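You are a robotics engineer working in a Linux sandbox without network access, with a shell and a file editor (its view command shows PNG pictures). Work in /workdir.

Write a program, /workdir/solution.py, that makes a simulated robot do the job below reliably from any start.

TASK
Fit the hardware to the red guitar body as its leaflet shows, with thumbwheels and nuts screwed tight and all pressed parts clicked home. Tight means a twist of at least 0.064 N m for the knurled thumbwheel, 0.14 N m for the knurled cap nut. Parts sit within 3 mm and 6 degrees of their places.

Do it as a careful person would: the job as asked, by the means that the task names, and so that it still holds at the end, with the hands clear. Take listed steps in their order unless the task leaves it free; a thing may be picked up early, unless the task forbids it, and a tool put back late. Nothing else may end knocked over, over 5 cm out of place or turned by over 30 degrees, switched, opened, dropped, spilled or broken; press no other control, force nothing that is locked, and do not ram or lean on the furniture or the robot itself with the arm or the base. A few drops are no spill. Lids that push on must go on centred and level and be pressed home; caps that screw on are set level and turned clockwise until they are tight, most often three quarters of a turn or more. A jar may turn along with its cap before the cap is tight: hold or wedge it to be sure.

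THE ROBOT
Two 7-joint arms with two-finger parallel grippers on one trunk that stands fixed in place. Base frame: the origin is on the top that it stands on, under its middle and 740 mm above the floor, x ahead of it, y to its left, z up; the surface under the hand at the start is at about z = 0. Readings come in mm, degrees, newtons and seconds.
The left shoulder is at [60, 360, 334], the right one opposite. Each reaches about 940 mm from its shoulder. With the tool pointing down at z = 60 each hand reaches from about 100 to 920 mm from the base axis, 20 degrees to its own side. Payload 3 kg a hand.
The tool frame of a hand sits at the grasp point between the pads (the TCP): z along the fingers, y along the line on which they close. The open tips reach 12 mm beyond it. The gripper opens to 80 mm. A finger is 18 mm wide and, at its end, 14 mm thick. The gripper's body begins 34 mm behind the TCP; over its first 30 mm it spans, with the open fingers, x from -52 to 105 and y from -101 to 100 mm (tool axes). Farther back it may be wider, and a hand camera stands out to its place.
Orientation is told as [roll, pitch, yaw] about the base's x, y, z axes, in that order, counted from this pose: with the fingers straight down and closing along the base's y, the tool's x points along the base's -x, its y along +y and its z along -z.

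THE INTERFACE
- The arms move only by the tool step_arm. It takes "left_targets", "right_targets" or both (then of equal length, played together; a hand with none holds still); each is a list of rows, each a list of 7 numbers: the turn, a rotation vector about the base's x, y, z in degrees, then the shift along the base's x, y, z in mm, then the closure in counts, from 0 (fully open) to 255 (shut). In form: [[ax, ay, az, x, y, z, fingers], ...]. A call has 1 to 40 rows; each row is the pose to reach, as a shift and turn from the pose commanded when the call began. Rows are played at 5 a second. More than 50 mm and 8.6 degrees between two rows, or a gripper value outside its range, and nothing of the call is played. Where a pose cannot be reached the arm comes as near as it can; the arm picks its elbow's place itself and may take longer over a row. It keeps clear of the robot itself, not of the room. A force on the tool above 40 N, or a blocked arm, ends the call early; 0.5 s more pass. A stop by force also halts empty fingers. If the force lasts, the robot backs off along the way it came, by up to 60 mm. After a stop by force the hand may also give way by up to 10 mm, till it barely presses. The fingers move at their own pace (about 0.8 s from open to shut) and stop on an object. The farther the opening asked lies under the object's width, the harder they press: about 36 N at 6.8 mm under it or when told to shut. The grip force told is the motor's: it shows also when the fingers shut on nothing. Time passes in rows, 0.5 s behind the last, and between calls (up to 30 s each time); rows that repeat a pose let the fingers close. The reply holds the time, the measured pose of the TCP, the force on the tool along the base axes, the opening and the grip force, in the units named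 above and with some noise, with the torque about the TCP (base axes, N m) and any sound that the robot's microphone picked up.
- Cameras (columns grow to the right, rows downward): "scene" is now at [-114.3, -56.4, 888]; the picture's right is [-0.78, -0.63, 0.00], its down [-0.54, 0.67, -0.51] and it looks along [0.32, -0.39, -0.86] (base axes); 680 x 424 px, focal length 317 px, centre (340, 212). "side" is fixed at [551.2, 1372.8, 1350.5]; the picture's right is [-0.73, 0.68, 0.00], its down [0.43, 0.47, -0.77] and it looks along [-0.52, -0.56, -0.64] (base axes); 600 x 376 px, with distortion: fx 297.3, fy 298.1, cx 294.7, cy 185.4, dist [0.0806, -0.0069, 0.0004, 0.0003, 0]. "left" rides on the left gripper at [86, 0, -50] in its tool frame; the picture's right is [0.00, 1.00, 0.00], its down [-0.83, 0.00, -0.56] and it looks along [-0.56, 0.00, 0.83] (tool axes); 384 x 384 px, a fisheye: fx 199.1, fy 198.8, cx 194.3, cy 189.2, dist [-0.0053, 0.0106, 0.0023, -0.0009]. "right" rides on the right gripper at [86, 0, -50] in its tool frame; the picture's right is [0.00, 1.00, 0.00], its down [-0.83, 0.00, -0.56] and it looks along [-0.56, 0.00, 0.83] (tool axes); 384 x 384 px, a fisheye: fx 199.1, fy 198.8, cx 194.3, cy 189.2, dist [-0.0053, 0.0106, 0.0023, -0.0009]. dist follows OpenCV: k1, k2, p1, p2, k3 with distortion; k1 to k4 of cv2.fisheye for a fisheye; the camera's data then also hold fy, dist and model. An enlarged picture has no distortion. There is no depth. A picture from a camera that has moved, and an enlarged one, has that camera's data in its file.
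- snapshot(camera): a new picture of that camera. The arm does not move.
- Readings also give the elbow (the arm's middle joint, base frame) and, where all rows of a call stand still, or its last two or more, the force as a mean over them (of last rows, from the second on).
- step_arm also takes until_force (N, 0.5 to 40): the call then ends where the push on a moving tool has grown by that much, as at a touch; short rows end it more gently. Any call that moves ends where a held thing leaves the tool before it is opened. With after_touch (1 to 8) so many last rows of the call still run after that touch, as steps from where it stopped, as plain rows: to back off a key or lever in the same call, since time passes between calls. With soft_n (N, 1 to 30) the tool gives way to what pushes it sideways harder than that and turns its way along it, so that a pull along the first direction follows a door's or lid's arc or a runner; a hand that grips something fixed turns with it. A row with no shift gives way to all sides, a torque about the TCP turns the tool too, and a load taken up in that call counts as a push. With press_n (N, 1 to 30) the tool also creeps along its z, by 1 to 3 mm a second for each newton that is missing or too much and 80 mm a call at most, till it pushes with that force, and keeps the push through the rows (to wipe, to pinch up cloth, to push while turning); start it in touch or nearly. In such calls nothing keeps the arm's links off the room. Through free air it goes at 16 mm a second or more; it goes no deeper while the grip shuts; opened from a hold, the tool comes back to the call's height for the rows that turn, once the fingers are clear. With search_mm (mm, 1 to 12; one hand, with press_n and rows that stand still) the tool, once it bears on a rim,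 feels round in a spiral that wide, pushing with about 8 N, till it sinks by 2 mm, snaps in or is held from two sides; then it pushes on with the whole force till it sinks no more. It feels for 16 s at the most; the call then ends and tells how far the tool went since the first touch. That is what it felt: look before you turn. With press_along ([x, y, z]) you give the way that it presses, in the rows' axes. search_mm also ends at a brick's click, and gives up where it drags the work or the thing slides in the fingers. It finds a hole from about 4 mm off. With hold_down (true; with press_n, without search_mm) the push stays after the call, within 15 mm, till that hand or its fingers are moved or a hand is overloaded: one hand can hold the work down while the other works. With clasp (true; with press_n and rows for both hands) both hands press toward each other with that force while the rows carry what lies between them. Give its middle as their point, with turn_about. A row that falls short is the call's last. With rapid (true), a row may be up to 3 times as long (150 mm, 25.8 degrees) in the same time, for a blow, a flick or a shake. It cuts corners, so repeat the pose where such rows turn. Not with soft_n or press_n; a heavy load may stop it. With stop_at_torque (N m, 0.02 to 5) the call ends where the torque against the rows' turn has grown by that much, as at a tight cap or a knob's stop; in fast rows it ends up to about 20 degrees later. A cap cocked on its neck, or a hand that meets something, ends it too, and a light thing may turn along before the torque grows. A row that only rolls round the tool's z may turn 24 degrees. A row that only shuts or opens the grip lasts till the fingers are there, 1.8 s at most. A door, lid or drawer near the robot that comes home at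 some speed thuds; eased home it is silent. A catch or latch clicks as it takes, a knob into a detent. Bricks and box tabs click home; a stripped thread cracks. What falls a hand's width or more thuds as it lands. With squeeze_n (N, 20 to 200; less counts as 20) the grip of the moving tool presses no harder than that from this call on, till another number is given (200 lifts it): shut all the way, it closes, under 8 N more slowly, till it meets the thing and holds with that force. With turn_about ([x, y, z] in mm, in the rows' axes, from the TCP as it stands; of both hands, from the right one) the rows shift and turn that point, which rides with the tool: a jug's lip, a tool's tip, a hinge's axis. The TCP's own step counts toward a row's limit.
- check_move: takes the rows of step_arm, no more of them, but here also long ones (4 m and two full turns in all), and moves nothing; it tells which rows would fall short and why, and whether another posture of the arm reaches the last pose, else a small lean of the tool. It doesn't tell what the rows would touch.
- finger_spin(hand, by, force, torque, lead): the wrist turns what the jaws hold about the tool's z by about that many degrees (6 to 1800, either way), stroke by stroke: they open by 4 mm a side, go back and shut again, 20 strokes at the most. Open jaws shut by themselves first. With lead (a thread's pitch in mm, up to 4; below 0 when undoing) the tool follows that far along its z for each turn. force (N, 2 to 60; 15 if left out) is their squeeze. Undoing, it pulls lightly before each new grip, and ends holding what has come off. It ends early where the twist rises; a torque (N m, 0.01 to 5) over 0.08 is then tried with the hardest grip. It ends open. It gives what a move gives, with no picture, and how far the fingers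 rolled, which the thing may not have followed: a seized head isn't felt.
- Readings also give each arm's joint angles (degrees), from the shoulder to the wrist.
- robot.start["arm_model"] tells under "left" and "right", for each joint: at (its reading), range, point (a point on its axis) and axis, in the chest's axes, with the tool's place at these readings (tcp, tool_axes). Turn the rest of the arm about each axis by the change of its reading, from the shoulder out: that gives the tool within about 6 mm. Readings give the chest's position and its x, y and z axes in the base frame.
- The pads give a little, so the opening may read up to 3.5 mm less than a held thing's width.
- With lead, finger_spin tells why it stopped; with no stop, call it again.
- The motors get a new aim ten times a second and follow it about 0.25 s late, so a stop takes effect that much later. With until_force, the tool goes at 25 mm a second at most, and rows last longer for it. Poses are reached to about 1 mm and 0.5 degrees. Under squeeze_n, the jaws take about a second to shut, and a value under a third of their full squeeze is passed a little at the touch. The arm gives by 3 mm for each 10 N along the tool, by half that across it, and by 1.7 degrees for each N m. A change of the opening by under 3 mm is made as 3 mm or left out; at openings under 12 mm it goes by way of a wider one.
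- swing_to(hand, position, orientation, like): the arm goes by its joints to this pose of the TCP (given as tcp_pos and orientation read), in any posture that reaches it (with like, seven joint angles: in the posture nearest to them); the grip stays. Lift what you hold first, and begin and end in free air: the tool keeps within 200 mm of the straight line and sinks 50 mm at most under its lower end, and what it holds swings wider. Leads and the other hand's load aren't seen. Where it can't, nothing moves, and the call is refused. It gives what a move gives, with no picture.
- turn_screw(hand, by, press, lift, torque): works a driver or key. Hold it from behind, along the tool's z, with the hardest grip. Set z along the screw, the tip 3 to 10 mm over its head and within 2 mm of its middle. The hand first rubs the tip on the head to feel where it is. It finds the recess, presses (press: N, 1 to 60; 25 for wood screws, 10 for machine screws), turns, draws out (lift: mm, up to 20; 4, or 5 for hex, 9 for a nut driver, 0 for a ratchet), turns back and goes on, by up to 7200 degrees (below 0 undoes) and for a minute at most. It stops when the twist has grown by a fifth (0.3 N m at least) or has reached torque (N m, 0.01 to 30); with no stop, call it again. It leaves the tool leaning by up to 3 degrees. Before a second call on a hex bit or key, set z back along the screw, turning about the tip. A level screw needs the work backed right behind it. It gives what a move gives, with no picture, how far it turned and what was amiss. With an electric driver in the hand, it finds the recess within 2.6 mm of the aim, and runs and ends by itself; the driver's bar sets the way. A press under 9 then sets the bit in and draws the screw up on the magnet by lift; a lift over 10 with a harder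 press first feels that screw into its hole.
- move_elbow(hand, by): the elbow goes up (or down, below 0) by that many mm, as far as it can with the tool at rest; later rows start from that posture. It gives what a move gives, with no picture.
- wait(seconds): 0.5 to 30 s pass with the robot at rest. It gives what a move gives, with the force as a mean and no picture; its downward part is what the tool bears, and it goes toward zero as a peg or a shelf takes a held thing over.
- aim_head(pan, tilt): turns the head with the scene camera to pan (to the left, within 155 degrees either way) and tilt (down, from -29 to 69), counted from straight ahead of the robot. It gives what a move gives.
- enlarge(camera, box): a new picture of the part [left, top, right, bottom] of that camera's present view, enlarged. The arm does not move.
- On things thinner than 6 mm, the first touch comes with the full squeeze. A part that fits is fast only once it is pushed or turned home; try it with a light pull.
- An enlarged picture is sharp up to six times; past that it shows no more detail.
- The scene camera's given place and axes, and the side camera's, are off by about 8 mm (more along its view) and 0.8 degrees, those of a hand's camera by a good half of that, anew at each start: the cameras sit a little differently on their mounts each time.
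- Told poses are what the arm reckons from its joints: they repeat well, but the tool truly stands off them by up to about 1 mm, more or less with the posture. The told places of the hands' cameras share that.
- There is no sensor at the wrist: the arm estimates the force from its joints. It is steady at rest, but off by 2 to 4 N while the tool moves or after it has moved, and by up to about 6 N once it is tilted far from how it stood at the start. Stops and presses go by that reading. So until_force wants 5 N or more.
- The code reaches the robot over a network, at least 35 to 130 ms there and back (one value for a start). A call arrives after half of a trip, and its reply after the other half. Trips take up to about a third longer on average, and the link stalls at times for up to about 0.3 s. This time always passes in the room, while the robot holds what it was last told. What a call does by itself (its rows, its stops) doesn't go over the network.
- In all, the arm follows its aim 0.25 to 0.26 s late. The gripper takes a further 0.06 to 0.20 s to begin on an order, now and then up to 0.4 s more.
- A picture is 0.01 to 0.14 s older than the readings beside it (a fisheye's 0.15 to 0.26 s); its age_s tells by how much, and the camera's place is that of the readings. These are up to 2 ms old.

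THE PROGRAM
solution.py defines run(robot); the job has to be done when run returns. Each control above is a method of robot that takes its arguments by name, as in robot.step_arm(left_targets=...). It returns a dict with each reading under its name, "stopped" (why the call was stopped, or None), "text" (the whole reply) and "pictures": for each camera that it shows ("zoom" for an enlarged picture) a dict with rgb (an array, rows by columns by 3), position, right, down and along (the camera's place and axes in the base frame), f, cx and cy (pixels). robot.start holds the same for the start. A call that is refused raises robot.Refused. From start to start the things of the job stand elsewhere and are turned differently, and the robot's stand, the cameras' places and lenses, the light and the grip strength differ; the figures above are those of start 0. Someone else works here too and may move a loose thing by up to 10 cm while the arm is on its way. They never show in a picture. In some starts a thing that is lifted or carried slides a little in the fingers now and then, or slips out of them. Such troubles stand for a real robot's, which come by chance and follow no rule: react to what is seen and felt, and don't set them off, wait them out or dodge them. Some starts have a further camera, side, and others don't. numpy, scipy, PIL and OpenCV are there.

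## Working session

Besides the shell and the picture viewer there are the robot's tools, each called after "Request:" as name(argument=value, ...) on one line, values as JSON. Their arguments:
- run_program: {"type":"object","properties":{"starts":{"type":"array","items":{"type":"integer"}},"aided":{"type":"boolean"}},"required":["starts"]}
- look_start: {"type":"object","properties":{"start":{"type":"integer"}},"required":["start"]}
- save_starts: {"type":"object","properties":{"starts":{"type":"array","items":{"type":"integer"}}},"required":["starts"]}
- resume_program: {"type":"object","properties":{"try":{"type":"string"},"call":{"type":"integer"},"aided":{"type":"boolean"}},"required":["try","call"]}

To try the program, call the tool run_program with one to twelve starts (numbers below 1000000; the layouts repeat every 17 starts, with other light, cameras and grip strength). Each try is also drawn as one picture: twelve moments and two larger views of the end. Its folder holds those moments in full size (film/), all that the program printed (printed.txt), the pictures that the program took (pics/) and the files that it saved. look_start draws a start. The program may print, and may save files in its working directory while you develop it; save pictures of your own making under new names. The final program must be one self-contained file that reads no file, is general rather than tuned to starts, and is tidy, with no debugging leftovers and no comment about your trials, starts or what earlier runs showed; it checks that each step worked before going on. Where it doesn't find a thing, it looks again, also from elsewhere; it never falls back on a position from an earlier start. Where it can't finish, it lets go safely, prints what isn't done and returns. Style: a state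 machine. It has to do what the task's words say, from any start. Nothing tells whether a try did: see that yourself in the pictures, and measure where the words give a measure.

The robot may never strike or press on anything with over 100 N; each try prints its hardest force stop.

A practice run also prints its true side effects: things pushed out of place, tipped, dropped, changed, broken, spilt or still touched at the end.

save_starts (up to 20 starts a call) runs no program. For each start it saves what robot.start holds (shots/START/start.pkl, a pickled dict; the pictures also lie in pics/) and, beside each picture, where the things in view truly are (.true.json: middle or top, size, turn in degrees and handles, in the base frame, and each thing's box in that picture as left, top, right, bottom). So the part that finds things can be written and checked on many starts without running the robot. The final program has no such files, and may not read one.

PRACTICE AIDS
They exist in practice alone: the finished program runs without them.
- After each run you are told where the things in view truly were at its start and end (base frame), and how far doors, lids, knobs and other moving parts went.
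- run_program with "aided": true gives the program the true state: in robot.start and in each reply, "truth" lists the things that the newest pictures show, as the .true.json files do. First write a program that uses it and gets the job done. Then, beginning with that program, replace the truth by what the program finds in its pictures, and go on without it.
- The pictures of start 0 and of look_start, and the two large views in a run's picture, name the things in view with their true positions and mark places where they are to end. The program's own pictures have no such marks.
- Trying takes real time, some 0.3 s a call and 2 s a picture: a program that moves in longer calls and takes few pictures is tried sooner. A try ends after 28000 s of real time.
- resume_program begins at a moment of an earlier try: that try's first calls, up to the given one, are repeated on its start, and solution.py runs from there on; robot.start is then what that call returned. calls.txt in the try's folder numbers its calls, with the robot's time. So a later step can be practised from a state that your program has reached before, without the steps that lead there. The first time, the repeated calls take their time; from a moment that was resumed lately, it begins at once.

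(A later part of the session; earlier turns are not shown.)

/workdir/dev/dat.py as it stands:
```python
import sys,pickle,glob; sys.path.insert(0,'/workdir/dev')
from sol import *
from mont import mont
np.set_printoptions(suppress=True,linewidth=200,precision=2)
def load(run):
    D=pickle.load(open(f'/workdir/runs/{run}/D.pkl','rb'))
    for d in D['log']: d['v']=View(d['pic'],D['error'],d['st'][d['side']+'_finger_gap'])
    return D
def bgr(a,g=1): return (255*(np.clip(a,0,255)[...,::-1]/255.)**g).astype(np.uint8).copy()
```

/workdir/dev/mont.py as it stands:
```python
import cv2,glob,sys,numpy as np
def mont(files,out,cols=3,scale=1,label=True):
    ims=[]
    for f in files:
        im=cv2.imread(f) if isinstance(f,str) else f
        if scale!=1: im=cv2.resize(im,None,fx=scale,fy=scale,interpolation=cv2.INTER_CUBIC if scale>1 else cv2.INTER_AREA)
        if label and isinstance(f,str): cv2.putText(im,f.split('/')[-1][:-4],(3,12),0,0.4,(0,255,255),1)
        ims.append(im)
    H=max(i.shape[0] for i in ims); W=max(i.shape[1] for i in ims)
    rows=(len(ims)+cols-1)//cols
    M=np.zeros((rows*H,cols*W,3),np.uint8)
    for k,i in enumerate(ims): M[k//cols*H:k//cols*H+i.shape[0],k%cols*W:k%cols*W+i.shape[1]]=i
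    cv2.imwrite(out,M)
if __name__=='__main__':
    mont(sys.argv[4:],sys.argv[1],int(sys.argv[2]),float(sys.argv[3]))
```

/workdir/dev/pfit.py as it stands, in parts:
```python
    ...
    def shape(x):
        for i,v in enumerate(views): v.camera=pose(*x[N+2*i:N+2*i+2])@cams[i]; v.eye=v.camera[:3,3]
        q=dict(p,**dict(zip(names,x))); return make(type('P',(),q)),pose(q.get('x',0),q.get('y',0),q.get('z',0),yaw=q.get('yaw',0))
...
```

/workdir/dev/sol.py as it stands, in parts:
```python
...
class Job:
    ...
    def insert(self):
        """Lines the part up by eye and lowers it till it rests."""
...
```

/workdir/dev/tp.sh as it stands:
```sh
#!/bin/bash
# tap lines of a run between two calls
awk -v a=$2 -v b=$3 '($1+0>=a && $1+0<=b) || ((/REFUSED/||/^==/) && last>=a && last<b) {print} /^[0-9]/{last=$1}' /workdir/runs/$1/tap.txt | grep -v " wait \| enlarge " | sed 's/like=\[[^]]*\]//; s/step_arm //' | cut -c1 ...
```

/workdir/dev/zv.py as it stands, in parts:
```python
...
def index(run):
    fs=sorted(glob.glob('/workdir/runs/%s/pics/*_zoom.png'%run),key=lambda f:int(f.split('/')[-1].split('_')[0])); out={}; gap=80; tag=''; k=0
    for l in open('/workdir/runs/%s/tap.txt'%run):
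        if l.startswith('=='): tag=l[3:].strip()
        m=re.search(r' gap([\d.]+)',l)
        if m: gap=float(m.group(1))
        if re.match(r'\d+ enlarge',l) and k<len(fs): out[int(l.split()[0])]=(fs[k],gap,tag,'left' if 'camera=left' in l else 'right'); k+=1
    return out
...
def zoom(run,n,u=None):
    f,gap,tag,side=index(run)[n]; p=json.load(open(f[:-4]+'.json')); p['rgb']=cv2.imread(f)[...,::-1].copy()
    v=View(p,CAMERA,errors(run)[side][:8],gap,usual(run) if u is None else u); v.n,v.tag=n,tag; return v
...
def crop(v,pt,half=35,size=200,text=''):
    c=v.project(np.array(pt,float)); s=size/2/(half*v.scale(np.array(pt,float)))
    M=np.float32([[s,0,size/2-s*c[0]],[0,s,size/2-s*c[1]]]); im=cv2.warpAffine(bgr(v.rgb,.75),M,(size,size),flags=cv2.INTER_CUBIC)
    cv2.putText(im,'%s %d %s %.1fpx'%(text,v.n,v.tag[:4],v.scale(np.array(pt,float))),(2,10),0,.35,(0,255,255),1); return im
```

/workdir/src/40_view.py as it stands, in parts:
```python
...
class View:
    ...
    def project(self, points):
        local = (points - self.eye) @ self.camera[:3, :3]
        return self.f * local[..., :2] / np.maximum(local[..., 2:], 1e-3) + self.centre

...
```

View /workdir/pics/g1.png

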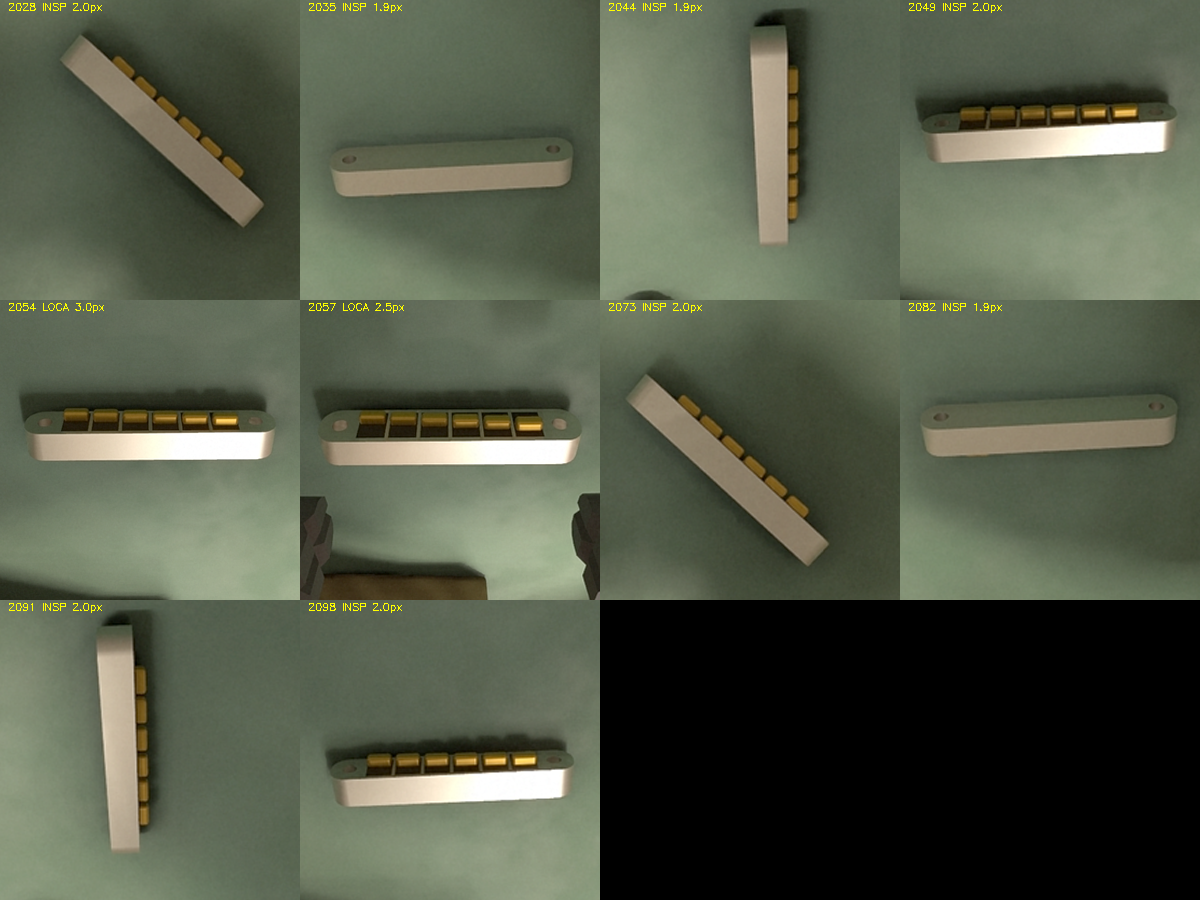

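```bash
cd /workdir; for r in runs/03[89]_* runs/04*_*; do b=$(basename $r); bash dev/sl.sh $b 2>/dev/null | sed -E 's/<< +leads[^>]*>> ?//g' | grep -E "(bridge|tailpiece|control panel|pickup ring) \[[^]]*\] (right|left) c[-0-9]+ push\[[^]]*\] tilt0 NUDGE@[0-9]+ INSPECT" | grep -v "^$" | sed -E 's/<<The [^>]*>>//g' | cut -c1-170 | sed "s/^/$b /" ; done | grep -v 042_start626; cat dev/harness.py | head -120
```

```text
042_start618 253/323s bridge [230 -531 0] right c190 push[-21 10 0] tilt0 NUDGE@268 INSPECT@279 <<INSPECTED bridge [ 230. -531.    7.] yaw-114 lie0 -> CHOOSE |>>
# runs the job with logging
import sys,traceback,time,os,re,pickle
sys.path.insert(0,'/workdir/dev')
os.environ.setdefault('OMP_NUM_THREADS','1')
import sol
from sol import *
from tap import Tap
from pfit import draw
cv2.setNumThreads(1)
np.set_printoptions(suppress=True,linewidth=200,precision=2)
N=int(re.search(r'start(\d+)',os.getcwd()).group(1)) if 'start' in os.getcwd() else -1
def vec(T): return np.r_[T[:3,3],Rotation.from_matrix(T[:3,:3]).as_rotvec(degrees=True)]
class Stop(BaseException): pass
def main(robot,stop_at=None,keep=False,prepare=None,seats=99,limit=9000,skips=0,drops=None,only=None,then=False,zone=((-230,120),(-330,330))):
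    so=sys.stdout; sys.stdout=open('log.txt','w',buffering=1); t0=time.time(); tap=Tap(robot,keep); job=Job(tap); cur=['']; skipped=[]
    fit0=sol.fit_shape
    def fit(views,shape,start,frame,spread,*a):
        T=fit0(views,shape,start,frame,spread,*a)
        if cur[0] not in('SURVEY','SEEK','SIGHT','INSPECT'):
            who=sys._getframe(1).f_code.co_name; v=views[-1]
            print('      #%d %s d'%(tap.n,who),vec(inverse(frame)@T@inverse(start)@frame),'%.2f'%agreement(v,shape,T))
            cv2.imwrite('o%04d_%s.jpg'%(tap.n,who),draw(v,shape,T))
        return T
    sol.fit_shape=fit
    look0=sol.Arm.look
    def look(self,*a):
        v=look0(self,*a); v.n=tap.n; return v
    sol.Arm.look=look
    leads0=sol.Overview.leads
    def leads(self,view,lost):
        out=list(leads0(self,view,lost)); print('     leads #%d/%d'%(self.view.n,view.n),' '.join('%s%.2f'%(l.pose[:3,3].round(),l.score) for l in out))
        pickle.dump(dict(a=self.view.n,b=view.n,point=self.point,half=self.half,parts=self.parts),open('l%04d.pkl'%view.n,'wb'))
        return out
    sol.Overview.leads=leads
    stroke0=job.stroke
    def stroke(part,g,above):
        if job.stuck: print('  [%d %.0fs cpu%.0f] STROKE %s%s c%d tilt%d'%(tap.n,tap.last['clock'],time.process_time(),part.pose[:2,3].round(),(part.pose[:3,:3]@g.push)[:2].round(),g.cost,180-lean(g.tool)))
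        stroke0(part,g,above)
    job.stroke=stroke
    test=dict(part=None,due=False); rng=np.random.default_rng(N)
    def truth(kind):
        key=kind.name.split()[-1] if 'pickup' not in kind.name.split()[-1] else kind.name
        t=tap.truth or []; t=t['things'] if isinstance(t,dict) else t
        return ' '.join('%s y%s t%s'%([round(v) for v in x['centre']],x['yaw'],x['tilt']) for x in t if key in x['name'] and (key!='switch' or 'cap' not in x['name']) and (kind.name!='switch cap' or 'nut' not in x['name']))
    def drop():
        arm=job.arm; test['due']=False
        for _ in range(200):
            p=carry(job.room.guitar,np.array([rng.uniform(*zone[0]),rng.uniform(*zone[1]),0]))
            on=job.room.is_free(ground_grid(p[:2],2,2,0),50).all()
            if job.room.from_feet(p)<60 or job.room.distance(p+60*UP)<40: continue
            T=pose(p[0],p[1],0,yaw=rng.uniform(0,360),pitch=rng.choice([-1,1])*rng.uniform(10,55))@FINGERS_DOWN
            T[2,3]=arm.hover(T)+2
            q,c=arm.plan(T)
            if c<150 and arm.journey(q): break
        print('DROP %s at %s guitar=%s tilt%d'%(job.part.kind.name,arm.tool[:3,3].round(),on,180-lean(arm.tool)))
        job.chores=[]; arm.set_gap(80); arm.call('wait',seconds=1.0); tap.f.write('   text: %s\n'%arm.reply['text'][-100:].replace('\n',' / '))
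        raise Setback('it has slipped out of the fingers')
    def next_test():
        while drops:
            kind=drops.pop(0)
            opts=[(Approach(job.arms,job.room,p,job.random).to_fit().cost,k,p) for k,p in enumerate(job.room.loose) if p.kind is kind]
            if opts and min(opts)[0]<350:
                p=min(opts)[2]; p.tries=0; job.chores=[p]; job.strikes=0; test.update(part=p,due=True); print('TEST',kind.name); return
            print('TEST skipped',kind.name)
        if not then: raise Stop
        test['over']=True; print('TEST over')
    for st in State:
        if st.name=='DONE': continue
        def wrap(st=st,f=getattr(job,st.name.lower())):
            cur[0]=tap.tag=st.name
            if drops is not None and not test.get('over') and st.name=='FINISH': print('GIVEN UP'); job.chores=[]; job.strikes=0; job.arm.rise(); return State.CHOOSE
            if drops is not None and not test.get('over') and st.name=='CHOOSE' and not [c for c in job.chores if c.tries<=10] and sum(s.done for s in job.seats)>=(0 if then else seats):
                if tap.last['clock']>limit-120: raise Stop
                next_test()
            if st.name=='SET_DOWN' and test['due'] and job.part is test['part']: drop()
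            if st.name==stop_at or st.name=='CHOOSE' and (drops is None and sum(s.done for s in job.seats)>=seats or tap.last['clock']>limit): raise Stop
            if st.name=='FINISH' and job.seat and len(skipped)<skips:
                print('SKIPPING',job.seat.kind.name,[c.kind.name for c in job.chores]); skipped.append(job.seat.kind.name)
                job.strikes=0; job.inserted=False
                if job.held is not None: job.chores=[job.part]; job.stuck=None; job.seat.done=True; return State.SET_DOWN
                job.seat.done=True; job.chores=[]; job.arm.rise(); return State.CHOOSE
            tap.f.write('== %s\n'%st.name); x=''
            if st.name=='LOCATE': g=job.grasp; x='%s at %s %s c%d %s tilt%d q%s'%(job.part.kind.name,job.part.pose[:3,3].round(),g.arm.side,g.cost,'wield' if job.stuck else 'square' if not job.chores else 'relay' if g.push is None else '%s%s'%('drag' if g.drag else 'push',(job.part.pose[:3,:3]@g.push).round()),180-lean(g.tool),g.posture.round())
            if st.name in('SIGHT','SEEK','PLAN','INSPECT'): x='%s %s lie%.0f'%(job.part.kind.name,job.part.pose[:3,3].round(1),lean(job.part.kind.lie))
            if st.name in('SNAP','SCREW','RELEASE') and job.held is not None: x='h%.1f snapped=%s'%(job.height(),job.arm.snapped)
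            print('  [%d %.0fs cpu%.0f] %s %s'%(tap.n,tap.last['clock'],time.process_time(),st.name,x))
            if st.name in('CHOOSE','SURVEY','SEEK','SIGHT','INSPECT'):
                try: pickle.dump(dict(room=job.room,seats=job.seats,errors=[a.error for a in job.arms],cal=[a.calibrated for a in job.arms],side=job.arm.side,surveys=job.surveys,chores=job.chores,part=job.part,strikes=job.strikes,state=st.name),open('s%04d.pkl'%tap.n,'wb'))
                except Exception as e: print('no pickle',e)
            try: r=f()
            except Setback: raise
            except Exception: print('  OOPS',traceback.format_exc()[-600:].replace('\n',' / ')); raise
            if st.name=='SURVEY': print('   stock:',' '.join('%s(%d,%d,%d)%.2f%s'%(p.kind.name.split()[-1][:5],*p.pose[:3,3].round(),p.score,'*'*(p in job.chores)) for p in job.room.loose))
            if st.name in('SEEK','SIGHT') and r.name=='CHOOSE': print('   stock: found',job.part.pose[:3,3].round(1),'%.0f'%heading(job.part.pose))
            if st.name=='SURVEY' and only and job.surveys==1: job.chores=[c for c in job.chores if only(c)]
            if st.name=='INSPECT': p=job.part; print('INSPECTED %s %s yaw%.0f lie%.0f -> %s | %s'%(p.kind.name,carry(p.pose,p.kind.height/2*UP).round(),heading(p.pose),lean(p.kind.lie),r.name,truth(p.kind)))
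            return r
        setattr(job,st.name.lower(),wrap)
    try:
        if prepare: prepare(job)
        job.run()
    except Stop: pass
    except Exception: traceback.print_exc(file=sys.stdout)
    if keep: tap.save(G=job.room.guitar,error=job.arms[0].error)
    sys.stdout=so
    if skipped: print('skipped',skipped)
    print('done %d/20, setbacks %d, %.0f s, real %.0f, cpu %.0f'%(sum(s.done for s in job.seats),open('log.txt').read().count('] RECOVER'),tap.last['clock'],time.time()-t0,time.process_time()))
```

```bash
cd /workdir; for r in runs/03[89]_* runs/04[01]_*; do b=$(basename $r); [ -f $r/log.txt ] && grep -E "LOCATE (bridge|tailpiece|control panel|pickup ring) .* push.* tilt0|INSPECTED (bridge|tailpiece|control panel|pickup ring)" $r/log.txt | sed -E 's/q\[.*//; s/\|.*//; s/cpu[0-9]*//' | awk -v b=$b '/LOCATE/{print b, "   ", prev; print b, $0; f=1; next} {if(f){print b, "   =>", $0; f=0}; prev=$0}'; done | cut -c1-170 | head -70
```

```text
(no output)
```

```bash
cd /workdir; grep -n "force\b.*stop\|stopped" runs/042_start627/tap.txt | grep -v "until_force\|twist\|finger_spin" | cut -c1-260 | head; grep -n "finger_spin" runs/042_start627/tap.txt | grep -i "force on\|40 N\|above" | cut -c1-260 | head; bash dev/sl.sh 042_start627 | sed -E 's/<< +leads[^>]*>> ?//g' | cut -c1-1500
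```

```text
1786:1605 2746s step_arm right=1x[0, 0, 0, 0, 0, 0, 215] -> [380.6, -287.7, 70.9] F[0.9, 2.0, -0.5] gap12.9 q[15, 3, -2, 168, 1, 9, -168] stopped in row 1: the force on the tool passed its limit at 40 N (the readings are from after the stop)
1913:1715 2874s step_arm right=5x[0, 0, 0, 0, 0, 0, 255] press_n=8 search_mm=4 -> [338.4, -540.4, 68.8] F[1.4, 1.6, 0.1] gap15.7 q[-33, 4, -1, 168, -3, 8, 60] the right tool went since the first touch: [0.1, 0.3, -0.6] / stopped in row 5: it sank and bears aga
2331:2064 3286s step_arm right=5x[0, 0, 0, 0, 0, 0, 255] press_n=8 search_mm=4 -> [287.3, -405.0, 71.3] F[0.5, 1.2, 0.8] gap17.9 q[31, 14, -54, 159, -137, -16, -19] the right tool went since the first touch: [-0.6, 0.6, 0.1] / stopped in row 5: it sank and bea

===== 042_start627
 SURVEY@32
  rel 126/173s tailpiece [60 -586 0] right c234 relay tilt37 ;  rel 162/219s thumbwheel [403 -812 0] right c143 relay tilt21 ;  rel 204/273s cap nut [504 -178 0] right c88 relay tilt3 ;  rel 238/318s battery [194 -324 0] left c256 relay tilt12 ;308/413s SIGHT@308 black pickup [164 -195 0] right c227 relay tilt24 <<LOCATE (black pickup): it is not where it was>> RECOVER@328 SEEK@330 INSPECT@335 <<The black pickup lies tipped by 4 degrees.>> <<INSPECTED black pickup [ 175. -109.   11.] yaw-43 lie4 -> CHOOSE |>>
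349/468s black pickup [175 -109 0] right c-212 relay tilt14 SET_DOWN@370 INSPECT@383 <<INSPECTED black pickup [630.   3.  10.] yaw120 lie0 -> CHOOSE |>>
  rel 413/556s output jack [694 -738 0] right c153 relay tilt4 ;471/636s SIGHT@471 tailpiece [110 -697 0] right c64 wield tilt52 @505[502 -563][-42 -43] c143 tilt21 SET_DOWN@516
  rel 526/735s knob [461 -603 0] right c28 relay tilt0 ;  rel 564/783s knob [666 -804 0] right c152 relay tilt9 ;  ok 612/847s tailpiece  (-0.2 mm, 0.97).;  ok 655/894s thumbwheel  (-0.1 mm, 0.82).;  ok 774/1163s thumbwheel  (+0.0 mm, 0.80).;  ok 897/1440s bridge  (-0.2 mm, 0.83).;  ok 951/1498s cap nut  (-0.4 mm, 0.63).;  ok 1100/1873s cap nut  (-0.0 mm, 0.78).;  ok 1295/2388s battery  (-0.3 mm, 1.03).;  ok 1346/2449s black pickup  (-1.8 mm, 0.90).;  ok 1405/2527s gold pickup  (-1.4 mm, 1.04).;  ok 1451/2576s pickguard  (+0.3 mm, 1.16).;  ok 1512/2644s pickup ring  (+0.1 mm, 1.26).;  ok 1567/2704s pickup ring  (+0.2 mm, 1.18).;  ok 1629/2775s toggle switch  (+0.1 mm, 0.66).;  ok 1672/2823s output jack  (+0.1 mm, 0.69).;  ok 1729/2890s control panel  (-0.3 mm, 0.74).;  ok 1781/2953s switch cap  (-0.1 mm, 0.59).;  ok 1826/3002s knob  (-0.0 mm, 0.85).;  ok 1881/3067s knob  (+0.3 mm, 0.87).;  ok 1938/3133s knob  (+0.1 mm, 0.91).;  rel 1998/3200s knob [270 -570 0] right c70 relay tilt8 ;2027/3238s knob [270 -657 0] right c33 square tilt0 SNA:h1.1 REL:h-0.0! OK (+0.2 mm, 0.85). FINISH@2074 <<All the hardware is fitted.>>
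```

```bash
cd /workdir; bash dev/tp.sh 042_start616 1559 1628 230; grep -A45 "^  \[1559" runs/042_start616/log.txt | cut -c1-160 | head -50
```

```text
== CHOOSE
== LOCATE
1560 2768s swing_to  -> [294.0, -309.6, 171.7] F[-0.8, -0.9, -0.9] gap69.6 q[5, -12, 6, 158, 3, 72, -31] 
1561 2769s swing_to  -> [387.9, -235.3, 136.5] F[0.3, 0.0, -1.1] gap69.6 q[12, -2, 9, 152, 2, 49, -54] 
1562 2770s swing_to  -> [453.9, -130.2, 116.3] F[0.1, 0.5, -0.2] gap69.6 q[26, 8, 4, 146, -1, 26, -77] 
1564 2773s right=1x[0, 0, 0, 0, 0, 0, 80] -> [453.6, -130.2, 116.4] F[0.5, 0.2, -1.0] gap54.6 q[26, 8, 4, 146, -1, 26, -77] 
1567 2775s right=2x[-0.2, -0.2, 0.6, -0.1, 1.7, -57.9, 80.0] -> [453.2, -128.4, 57.9] F[1.0, 0.7, 2.1] gap54.6 q[27, 18, 3, 145, -4, 17, -75] 
== PICK
1570 2777s right=1x[0.3, 0.1, -0.1, 0.5, -0.4, -4.7, 80.0] -> [454.0, -128.1, 53.9] F[0.1, 0.4, 1.0] gap54.6 q[27, 19, 3, 144, -4, 16, -75] 
1572 2779s right=1x[0.3, 0.1, -0.1, -0.2, -0.7, -0.3, 80.0] -> [453.9, -129.9, 53.8] F[0.6, 0.8, -0.8] gap54.6 q[26, 19, 4, 145, -3, 16, -76] 
1574 2781s right=1x[-0.4, 0.1, -0.1, -0.3, 0.9, -0.3, 80.0] -> [454.0, -128.2, 52.4] F[0.0, -0.2, 0.2] gap54.6 q[26, 19, 3, 144, -3, 17, -76] 
1576 2783s right=1x[-0.1, -0.3, -0.1, -0.4, -0.7, 0.9, 80.0] -> [453.3, -129.0, 53.9] F[-0.6, -0.5, 0.2] gap54.6 q[27, 19, 3, 145, -4, 16, -75] 
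1577 2785s right=4x[0.3, 0.2, 0.0, 0.4, 0.1, -30.4, 80.0] until_force=10 -> [453.2, -129.1, 23.3] F[0.8, 1.4, 1.0] gap54.6 q[28, 24, 2, 143, -5, 12, -74] 
1579 2787s right=1x[0, 0, 0, 0, 0, 0, 255] -> [453.2, -129.2, 23.3] F[-0.5, 2.0, 1.5] gap47.9 q[27, 24, 3, 143, -4, 12, -75] 
1582 2790s right=7x[0.0, 0.0, 0.0, 0.0, 0.0, 92.9, 255.0] -> [453.6, -129.2, 116.9] F[-0.3, -0.4, -0.3] gap47.7 q[24, 8, 6, 146, -2, 26, -77] 
== CARRY
1583 2793s swing_to  -> [427.5, -86.0, 179.9] F[0.8, 0.7, -0.1] gap47.7 q[39, -2, -9, 156, -44, 3, -27] 
1584 2794s swing_to  -> [470.0, -176.7, 180.5] F[1.4, 1.4, 1.4] gap47.7 q[27, -2, -14, 155, -69, -3, -16] 
1585 2796s swing_to  -> [467.8, -285.5, 170.4] F[1.0, 1.0, 0.5] gap47.7 q[22, -1, -28, 154, -96, -9, -4] 
1586 2798s swing_to  -> [419.5, -404.5, 154.3] F[2.1, 1.5, 0.7] gap47.7 q[16, -1, -40, 153, -126, -14, 10] 
1587 2801s swing_to  -> [324.3, -519.8, 143.7] F[0.4, -0.3, -0.9] gap47.7 q[54, 4, -100, 152, -145, -21, 13] 
1588 2802s swing_to  -> [277.8, -385.0, 116.0] F[0.1, 1.2, 0.5] gap47.7 q[77, 11, -94, 160, -151, -24, 44] 
== INSERT
1590 2804s right=2x[-0.0, 9.8, -0.2, -22.9, 2.2, -32.9, 255.0] -> [255.5, -383.3, 83.0] F[1.5, 0.6, -0.5] gap47.7 q[50, 22, -66, 158, -140, -28, 33] 
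1594 2807s right=1x[0.1, 0.2, 0.1, 0.1, -0.3, -9.0, 255.0] -> [254.4, -384.2, 73.7] F[-0.4, 0.3, -0.7] gap47.7 q[45, 23, -62, 158, -137, -27, 29] 
1596 2809s right=1x[-0.3, -0.1, 0.1, 1.1, 0.6, 0.1, 255.0] -> [255.9, -383.8, 73.7] F[-0.1, -0.2, 0.0] gap47.7 q[45, 24, -62, 158, -137, -27, 29] 
1598 2811s right=1x[-0.3, -0.1, 0.1, -0.4, 0.2, 0.3, 255.0] -> [256.0, -383.4, 74.9] F[0.0, 0.2, 0.7] gap47.7 q[47, 24, -63, 158, -138, -27, 31] 
1600 2813s right=1x[0.4, -0.1, -0.3, -0.5, -0.2, -0.9, 255.0] -> [255.8, -383.7, 73.7] F[-0.7, -0.8, -0.8] gap47.7 q[46, 23, -63, 158, -137, -27, 30] 
1601 2814s right=4x[0.1, 0.3, 0.1, -0.3, 0.1, -4.5, 255.0] until_force=9 -> [255.0, -382.6, 71.3] F[0.5, -1.8, 1.7] gap47.7 q[44, 24, -62, 158, -136, -27, 29] stopped in row 4: the force on the tool changed by as much as was asked
1602 2832s right=5x[0, 0, 0, 0, 0, 0, 255] press_n=8 search_mm=4 -> [253.7, -385.1, 68.7] F[8.9, 0.9, 0.9] gap47.7 q[40, 20, -60, 160, -135, -23, 22] the right tool went since the first touch: [-1.6, -1.3, 0.1]
== RELEASE
1604 2834s right=1x[0, 0, 0, 0, 0, 0, 89] -> [253.8, -385.1, 68.6] F[0.7, 0.5, 0.8] gap51.8 q[40, 20, -60, 160, -135, -23, 22] 
== PRESS
1605 2835s right=4x[0.0, 0.0, 0.0, 0.0, 0.0, 54.6, 89.0] -> [251.7, -384.7, 77.7] F[0.0, 1.5, 0.4] gap51.7 q[45, 19, -64, 160, -139, -24, 27] 
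1606 2837s swing_to  -> [277.9, -386.3, 116.2] F[0.2, 0.5, 0.5] gap51.7 q[76, 11, -92, 159, -152, -24, 46] 
1607 2838s right=1x[0, 0, 0, 0, 0, 0, 115] -> [277.8, -386.3, 116.2] F[0.2, 0.6, 0.5] gap43.7 q[76, 11, -92, 159, -152, -24, 46] 
1608 2841s swing_to  -> [280.8, -367.2, 115.7] F[-0.2, -2.5, 0.9] gap43.7 q[80, 9, -90, 158, -157, -23, -31] 
1610 2843s right=2x[0.0, 0.2, 0.2, -15.9, -0.2, -36.8, 115.0] -> [264.8, -367.6, 79.3] F[0.8, 0.5, -1.4] gap43.7 q[53, 11, -68, 164, -140, -16, -55] 
1612 2845s right=1x[0.0, 0.1, -0.3, 0.1, 0.1, -0.4, 115.0] -> [265.4, -366.7, 79.3] F[0.5, 0.5, 0.9] gap43.7 q[53, 11, -68, 164, -139, -16, -55] 
1614 2847s right=1x[0.0, 0.1, 0.2, -0.5, -0.7, -0.4, 115.0] -> [264.6, -367.6, 78.3] F[0.1, 0.9, 1.2] gap43.7 q[51, 12, -67, 163, -139, -16, -56] 
1616 2849s right=1x[0.0, -0.4, -0.2, 0.3, 0.3, 0.7, 115.0] -> [264.5, -367.3, 79.3] F[1.8, 0.4, 0.4] gap43.7 q[52, 11, -68, 164, -140, -16, -56] 
1617 2850s right=9x[0.0, 0.3, -0.2, 0.4, -0.1, -13.4, 115.0] until_force=9 -> [265.0, -367.6, 74.7] F[-1.8, -1.3, 6.6] gap43.5 q[49, 11, -66, 164, -137, -15, -58] stopped in row 5: the force on the tool changed by as much as was a
1618 2853s right=8x[0, 0, 0, 0, 0, 0, 115] press_n=14 press_along=[0, 0, -1] -> [265.4, -367.9, 74.5] F[0.6, -0.2, 9.4] gap43.7 q[50, 12, -65, 164, -137, -15, -58] 
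1619 2855s right=8x[0, 0, 0, 0, 0, 0, 115] press_n=22 press_along=[0, 0, -1] -> [265.5, -368.0, 74.3] F[-0.9, 1.8, 12.7] gap43.5 q[50, 12, -65, 164, -137, -15, -57] 
1620 2856s right=8x[0, 0, 0, 0, 0, 0, 115] press_n=30 press_along=[0, 0, -1] -> [266.3, -368.7, 73.9] F[1.1, 0.2, 8.2] gap43.7 q[52, 13, -67, 163, -138, -15, -55] stopped in row 3: the force on the tool passed its limit at 45 N (t
1622 2858s right=1x[0.0, 0.0, 0.0, 0.0, 0.0, 1.9, 115.0] -> [265.3, -368.1, 75.0] F[-0.2, -0.6, 0.1] gap43.7 q[51, 12, -66, 164, -138, -15, -56] 
== CHECK
1623 2859s right=3x[0.0, 0.0, 0.0, 0.0, 0.0, 35.0, 115.0] -> [265.6, -367.7, 110.7] F[-0.8, -1.1, -0.1] gap43.7 q[86, 11, -97, 162, -152, -22, -38] 
1624 2860s right=1x[0, 0, 0, 0, 0, 0, 32] -> [265.5, -367.6, 110.6] F[-0.8, -1.1, -0.1] gap69.7 q[86, 11, -97, 162, -152, -22, -38] 
1628 2863s right=1x[0.0, 0.0, 0.0, 0.0, 0.0, 6.1, 32.0] -> [265.5, -367.7, 116.7] F[0.4, -0.3, -0.5] gap69.7 q[91, 12, -102, 162, -152, -23, -37] 
  [1559 2766s cpu248] CHOOSE 
  [1559 2766s cpu248] LOCATE pickguard at [ 448. -115.   14.] right c29 square tilt0 q[ 28.   9.   2. 146.  -1.  25. -77.]
      #1566 look_closer d [-0.17 -0.08  0.   -0.   -0.    0.74] 1.08
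      #1569 look_closer d [-0.47 -0.04  0.77 -0.   -0.   -0.13] 1.19
  [1569 2776s cpu248] PICK 
      #1581 see_held d [ 0.19  0.04  0.89  0.04  0.07 -0.17] 1.11
  [1582 2790s cpu248] CARRY 
  [1589 2803s cpu249] INSERT 
      #1592 see_held d [-0.03  0.05 -0.13  0.04 -0.54 -0.15] 1.13
      #1593 see_guitar d [ 0.    0.17 -0.1  -0.01 -0.01 -0.01] 0.15
  [1602 2832s cpu249] RELEASE h2.7 snapped=False
  [1604 2834s cpu249] PRESS 
  [1622 2858s cpu249] CHECK 
      #1626 see_guitar d [-0.06  0.07 -0.03 -0.01 -0.01  0.05] 0.20
      #1627 check d [-0.08 -0.04 -0.13  0.17  0.27 -0.03] 0.36
The pickguard lies beside its place.
The pickguard is not home yet (+6.9 mm, 0.36).
  [1628 2863s cpu250] CHOOSE 
  [1628 2863s cpu250] SIGHT pickguard [ 247.  -369.6   55.9] lie0
  [1635 2872s cpu250] SEEK pickguard [ 247.  -369.6   55.9] lie0
     leads #1559/1639 [ 246. -367.   51.]0.98 [ 463. -156.    9.]0.59
  [1639 2876s cpu250] INSPECT pickguard [ 246.1 -367.3   51. ] lie0
INSPECTED pickguard [ 249. -367.   60.] yaw87 lie0 -> CHOOSE | 
  [1652 2891s cpu253] CHOOSE 
  [1652 2891s cpu253] PLAN pickguard [ 249.  -367.1   58.8] lie0
  [1652 2891s cpu257] LOCATE pickguard at [ 249. -367.   59.] right c400 relay tilt48 q[ 68.  71. -90. 167.  79. 120.  -9.]
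      #1661 look_closer d [-0.29 -0.35  0.   -0.    0.   -0.03] 1.12
      #1664 look_closer d [-0.01  0.13  0.04 -0.    0.   -0.08] 1.08
  [1664 2911s cpu257] PICK 
      #1671 see_held d [-0.07 -0.34 -0.88 -0.19 -1.31  2.8 ] 1.12
  [1673 2921s cpu257] SET_DOWN 
SET_DOWN (pickguard): it has slipped out of the fingers
  [1675 2927s cpu261] RECOVER 
  [1676 2929s cpu261] SEEK pickguard [ 249.2 -367.4   58.8] lie0
     leads #1559/1682 [ 261. -367.   50.]1.00 [ 464. -157.    9.]0.59
  [1682 2936s cpu262] INSPECT pickguard [ 261.2 -367.4   50. ] lie0
The pickguard lies tipped by 10 degrees.
INSPECTED pickguard [ 264. -367.   63.] yaw106 lie10 -> CHOOSE | 
  [1696 2953s cpu265] CHOOSE 
  [1696 2953s cpu265] PLAN pickguard [ 264.2 -367.4   55.2] lie10
  [1696 2953s cpu294] LOCATE pickguard at [ 264. -367.   55.] right c448 push[-1. -9.  0.] tilt26 q[ 13. -11.   2. 165.   4.  53.  19.]
      #1701 look_closer d [ 0.1   0.15  0.    0.   -0.   -0.  ] 1.16
      #1704 look_closer d [ 0.23  0.01  0.23  0.   -0.   -0.02] 1.16
  [1704 2991s cpu294] NUDGE 
  [1715 3004s cpu294] SIGHT pickguard [ 263.1 -373.4   55.2] lie10
  [1719 3007s cpu294] SEEK pickguard [ 263.1 -373.4   55.2] lie10
     leads #1559/1723 [ 261. -367.   50.]1.00 [ 464. -158.    9.]0.59
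```

```bash
cd /workdir; cat > dev/t71.py <<'E'
# crops of all views of a run that show a point: RUN a b x y z [half] [tags]
import sys; sys.path.insert(0,'/workdir/dev')
from zv import *
run,a,b=sys.argv[1],int(sys.argv[2]),int(sys.argv[3]); pt=np.array([float(v) for v in sys.argv[4:7]]); half=float(sys.argv[7]) if len(sys.argv)>7 else 55
tags=sys.argv[8].split(',') if len(sys.argv)>8 else None
ims=[]
for n,x in index(run).items():
    if a<=n<=b and (not tags or x[2] in tags):
        v=zoom(run,n); c=v.project(pt)
        if (c>40).all() and (c<np.array(v.rgb.shape[1::-1])-40).all(): ims.append(crop(v,pt,half,280))
print(len(ims)); ims=ims[::1+(len(ims)-1)//16]
while len(ims)%4: ims.append(ims[0]*0)
cv2.imwrite('/workdir/pics/g1.png',np.vstack([np.hstack(ims[i:i+4]) for i in range(0,len(ims),4)]))
E
python3 dev/t71.py 042_start627 930 2074 380 -441 68 55 CHECK,REVIEW
```

```text
16
```

View /workdir/pics/g1.png

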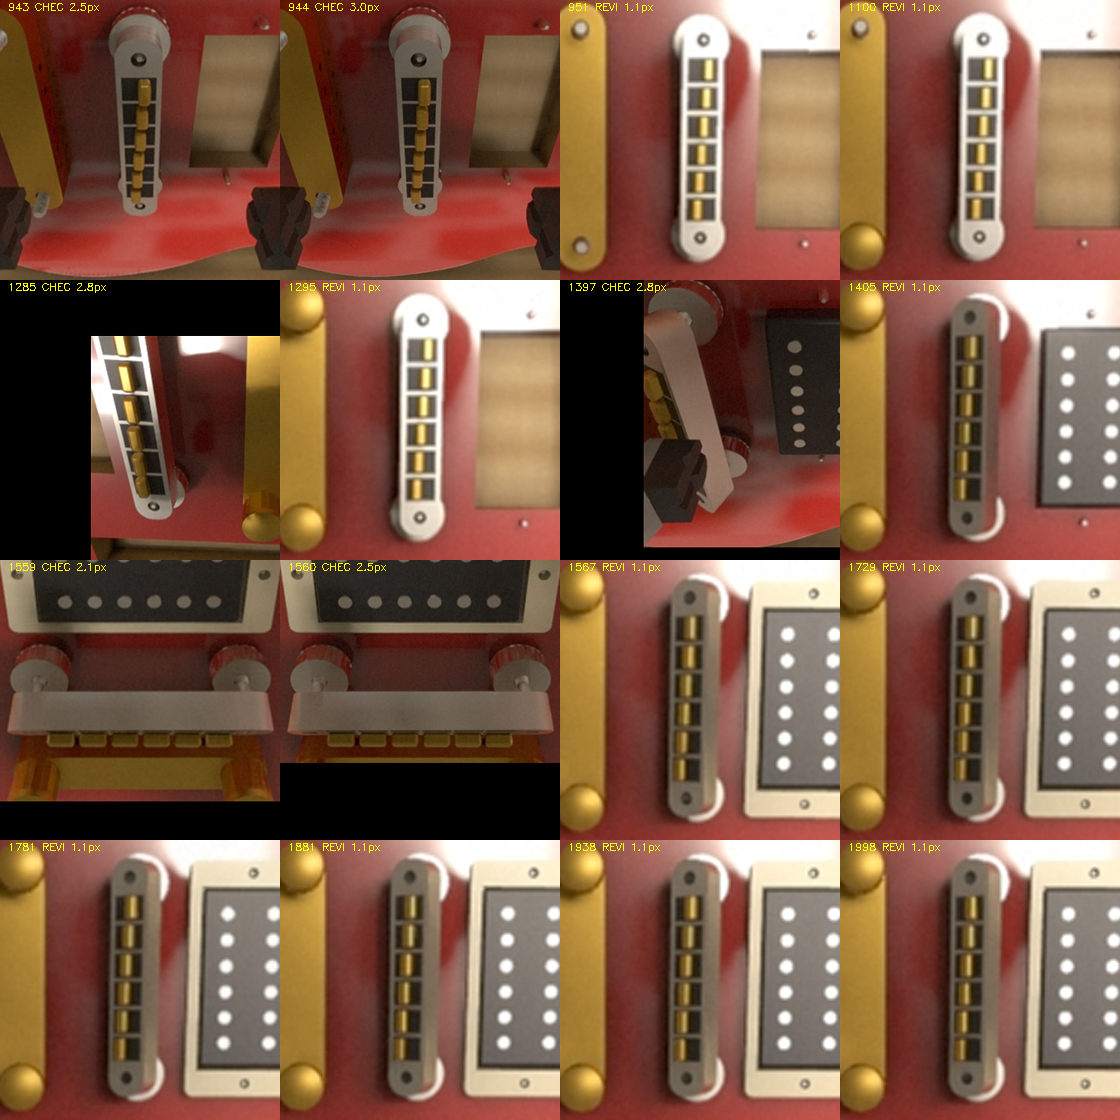

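```bash
cd /workdir; bash dev/tp.sh 042_start627 1346 1400 250; grep -A22 "^  \[1346" runs/042_start627/log.txt | cut -c1-160
```

```text
== CHOOSE
== LOCATE
1347 2451s swing_to  -> [500.4, -194.9, 297.5] F[1.0, 1.2, -2.9] gap70.3 q[13, 2, 4, 119, 10, 82, -20] 
1348 2452s swing_to  -> [520.2, -138.8, 263.5] F[0.3, 2.6, -1.6] gap70.3 q[15, 11, 6, 114, 13, 78, -34] 
1349 2453s swing_to  -> [531.1, -81.5, 224.3] F[1.3, 2.2, -1.2] gap70.3 q[20, 18, 5, 109, 17, 74, -48] 
1350 2454s swing_to  -> [587.9, -48.0, 166.7] F[0.3, 1.5, -1.4] gap70.3 q[22, 28, 7, 103, 5, 60, -66] 
1351 2456s swing_to  -> [630.0, 2.2, 116.0] F[0.1, 1.6, -1.6] gap70.3 q[27, 38, 6, 97, -6, 46, -84] 
1353 2458s right=1x[0, 0, 0, 0, 0, 0, 112] -> [630.0, 2.0, 116.0] F[0.2, 1.6, -1.5] gap45.4 q[27, 38, 6, 97, -6, 46, -84] 
1356 2460s right=2x[0.2, -0.1, 0.1, 0.0, 1.4, -55.5, 112.0] -> [629.5, 4.0, 60.5] F[0.7, 2.5, -1.8] gap45.4 q[27, 44, 6, 96, -6, 40, -84] 
== PICK
1359 2463s right=1x[-0.3, 0.1, 0.1, 0.2, 0.1, -5.0, 112.0] -> [630.3, 4.9, 55.0] F[-0.3, 2.5, -0.3] gap45.4 q[27, 44, 6, 96, -6, 40, -84] 
1361 2465s right=1x[-0.3, 0.1, 0.1, -0.4, -1.1, 0.4, 112.0] -> [629.9, 3.8, 56.0] F[0.4, 2.8, 0.3] gap45.4 q[27, 44, 6, 96, -7, 41, -84] 
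1363 2467s right=1x[0.2, -0.3, -0.4, -0.0, 0.0, -0.4, 112.0] -> [629.9, 3.5, 55.8] F[0.9, 1.6, -0.7] gap45.4 q[27, 44, 6, 96, -7, 40, -83] 
1365 2468s right=1x[0.4, 0.2, 0.1, -0.1, 0.3, -0.3, 112.0] -> [629.9, 4.0, 55.6] F[1.1, 2.6, -1.4] gap45.4 q[27, 44, 6, 96, -6, 40, -84] 
1366 2470s right=4x[-0.3, 0.1, 0.1, -0.0, -0.2, -30.1, 112.0] until_force=10 -> [630.1, 3.9, 25.5] F[1.3, 1.2, -1.5] gap45.4 q[27, 48, 6, 95, -7, 38, -83] 
1368 2473s right=1x[0, 0, 0, 0, 0, 0, 255] -> [629.9, 3.8, 25.3] F[-0.1, 1.7, -0.6] gap37.5 q[27, 48, 6, 95, -7, 38, -83] 
1371 2476s right=7x[0.0, 0.0, 0.0, 0.0, 0.0, 104.1, 255.0] -> [629.1, 3.3, 129.2] F[0.1, 2.7, -2.5] gap37.5 q[27, 36, 6, 97, -5, 47, -84] 
== CARRY
1372 2477s swing_to  -> [595.7, -15.0, 144.9] F[0.7, 3.0, -1.9] gap37.5 q[25, 28, 8, 109, -7, 41, -79] 
1373 2478s swing_to  -> [555.9, -36.0, 154.8] F[1.5, 1.4, -2.9] gap37.5 q[23, 20, 11, 121, -10, 35, -74] 
1374 2480s swing_to  -> [463.0, -88.6, 161.0] F[0.1, 1.9, -3.2] gap37.5 q[18, 4, 16, 145, -13, 23, -64] 
1375 2482s swing_to  -> [379.3, -397.0, 129.2] F[0.5, 2.6, -3.0] gap37.5 q[-5, -12, -2, 170, -1, 23, -6] 
== INSERT
1377 2484s right=2x[-0.1, -0.1, 0.0, -0.2, -0.3, -41.6, 255.0] -> [379.6, -396.7, 88.0] F[0.7, 3.2, -3.0] gap37.5 q[-5, -2, -2, 170, -1, 12, -6] 
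1379 2486s right=1x[0.1, 0.2, 0.0, 0.6, -0.1, -0.4, 255.0] -> [380.3, -397.5, 87.0] F[-0.2, 2.7, -2.4] gap37.5 q[-5, -2, -2, 170, -1, 12, -6] 
1383 2488s right=1x[0.1, 0.2, 0.1, -0.2, 0.4, -8.7, 255.0] -> [379.9, -397.1, 78.9] F[0.5, 1.7, -2.1] gap37.5 q[-4, 0, -2, 169, 0, 11, -7] 
1385 2490s right=1x[-0.1, -0.3, 0.1, 0.3, 0.1, -0.5, 255.0] -> [380.4, -397.1, 78.3] F[-0.4, 1.9, -3.4] gap37.5 q[-4, 1, -2, 169, 0, 10, -7] 
1387 2492s right=1x[0.1, 0.1, -0.4, -0.5, -0.2, 0.5, 255.0] -> [380.6, -396.9, 78.6] F[0.1, 1.7, -3.3] gap37.5 q[-4, 1, -2, 169, 0, 10, -6] 
1389 2494s right=1x[0.1, 0.2, 0.1, -0.5, -0.2, -0.1, 255.0] -> [379.4, -397.3, 78.4] F[-0.1, 1.5, -3.5] gap37.5 q[-4, 1, -2, 169, 1, 11, -7] 
1390 2495s right=11x[-0.1, -0.3, 0.1, 0.7, 0.2, -15.7, 255.0] until_force=9 -> [379.8, -397.3, 74.7] F[2.6, 2.5, -1.8] gap37.5 q[-4, 2, -2, 169, 1, 10, -7] stopped in row 4: the force on the tool changed by as much as was asked
1391 2513s right=5x[0, 0, 0, 0, 0, 0, 255] press_n=8 search_mm=4 -> [380.6, -397.7, 62.9] F[3.8, 12.6, 5.6] gap37.5 q[-5, 5, -1, 168, 3, 8, -10] the right tool went since the first touch: [0.2, -0.7, -0.3]
== RELEASE
1393 2516s right=1x[0, 0, 0, 0, 0, 0, 121] -> [380.7, -396.9, 63.6] F[0.1, 8.4, 3.0] gap40.9 q[-4, 5, -2, 168, 2, 8, -8] 
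== CHECK
1394 2518s right=3x[0.0, 0.0, 0.0, 0.0, 0.0, 35.0, 121.0] -> [378.2, -399.8, 95.2] F[0.2, 2.8, -1.9] gap41.4 q[-5, -4, -2, 170, 0, 15, -7] 
1395 2519s right=1x[0, 0, 0, 0, 0, 0, 32] -> [378.2, -399.9, 95.1] F[0.3, 2.9, -2.1] gap69.4 q[-5, -4, -2, 170, 0, 15, -7] 
1399 2521s right=2x[0.0, 0.0, 0.0, 0.0, 0.0, 21.2, 32.0] -> [378.5, -400.3, 116.7] F[0.9, 1.2, -2.5] gap69.4 q[-5, -9, -2, 170, 0, 20, -7] 
== REVIEW
1400 2524s swing_to  -> [438.3, -296.8, 348.6] F[1.2, 0.8, -1.6] gap69.4 q[6, -14, 2, 129, 4, 88, 7] 
  [1346 2449s cpu104] CHOOSE 
  [1346 2449s cpu104] LOCATE black pickup at [630.   3.   0.] right c36 square tilt0 q[ 28.  37.   5.  97.  -4.  45. -85.]
      #1355 look_closer d [ 0.28 -0.13 -0.    0.    0.    0.03] 0.87
      #1358 look_closer d [ 0.34 -0.01 -0.65  0.   -0.    0.05] 0.88
  [1358 2461s cpu105] PICK 
      #1370 see_held d [-0.26 -0.06 -0.8   0.04 -0.67 -0.43] 0.73
  [1371 2476s cpu105] CARRY 
  [1376 2483s cpu105] INSERT 
      #1381 see_held d [ 0.26 -0.1  -0.34 -0.12 -0.44  0.28] 0.73
      #1382 see_guitar d [-0.07 -0.04  0.1  -0.04 -0.01  0.04] 0.78
  [1391 2513s cpu105] RELEASE h-1.5 snapped=False
  [1393 2516s cpu105] CHECK 
      #1397 see_guitar d [-0.23 -0.15 -0.08  0.02 -0.02 -0.05] 0.35
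      #1398 check d [ 0.07 -0.08 -0.32  0.29  0.02  0.36] 0.90
Step 4: the black pickup is fitted (-1.8 mm, 0.90).
  [1399 2521s cpu106] REVIEW 
  [1405 2527s cpu106] CHOOSE 
  [1405 2527s cpu106] LOCATE gold pickup at [221.   4.   0.] right c63 square tilt0 q[ -4.   4.  68. 157.  -9.  22.  11.]
      #1412 look_closer d [ 0.42 -0.36 -0.   -0.   -0.    0.29] 0.98
      #1415 look_closer d [ 0.33 -0.05 -0.49 -0.   -0.    0.04] 0.94
  [1415 2538s cpu106] PICK 
      #1422 see_held d [ 0.21 -0.14 -0.38  0.08  0.06  0.27] 0.87
  [1423 2548s cpu106] CARRY 
  [1428 2554s cpu106] INSERT 
```

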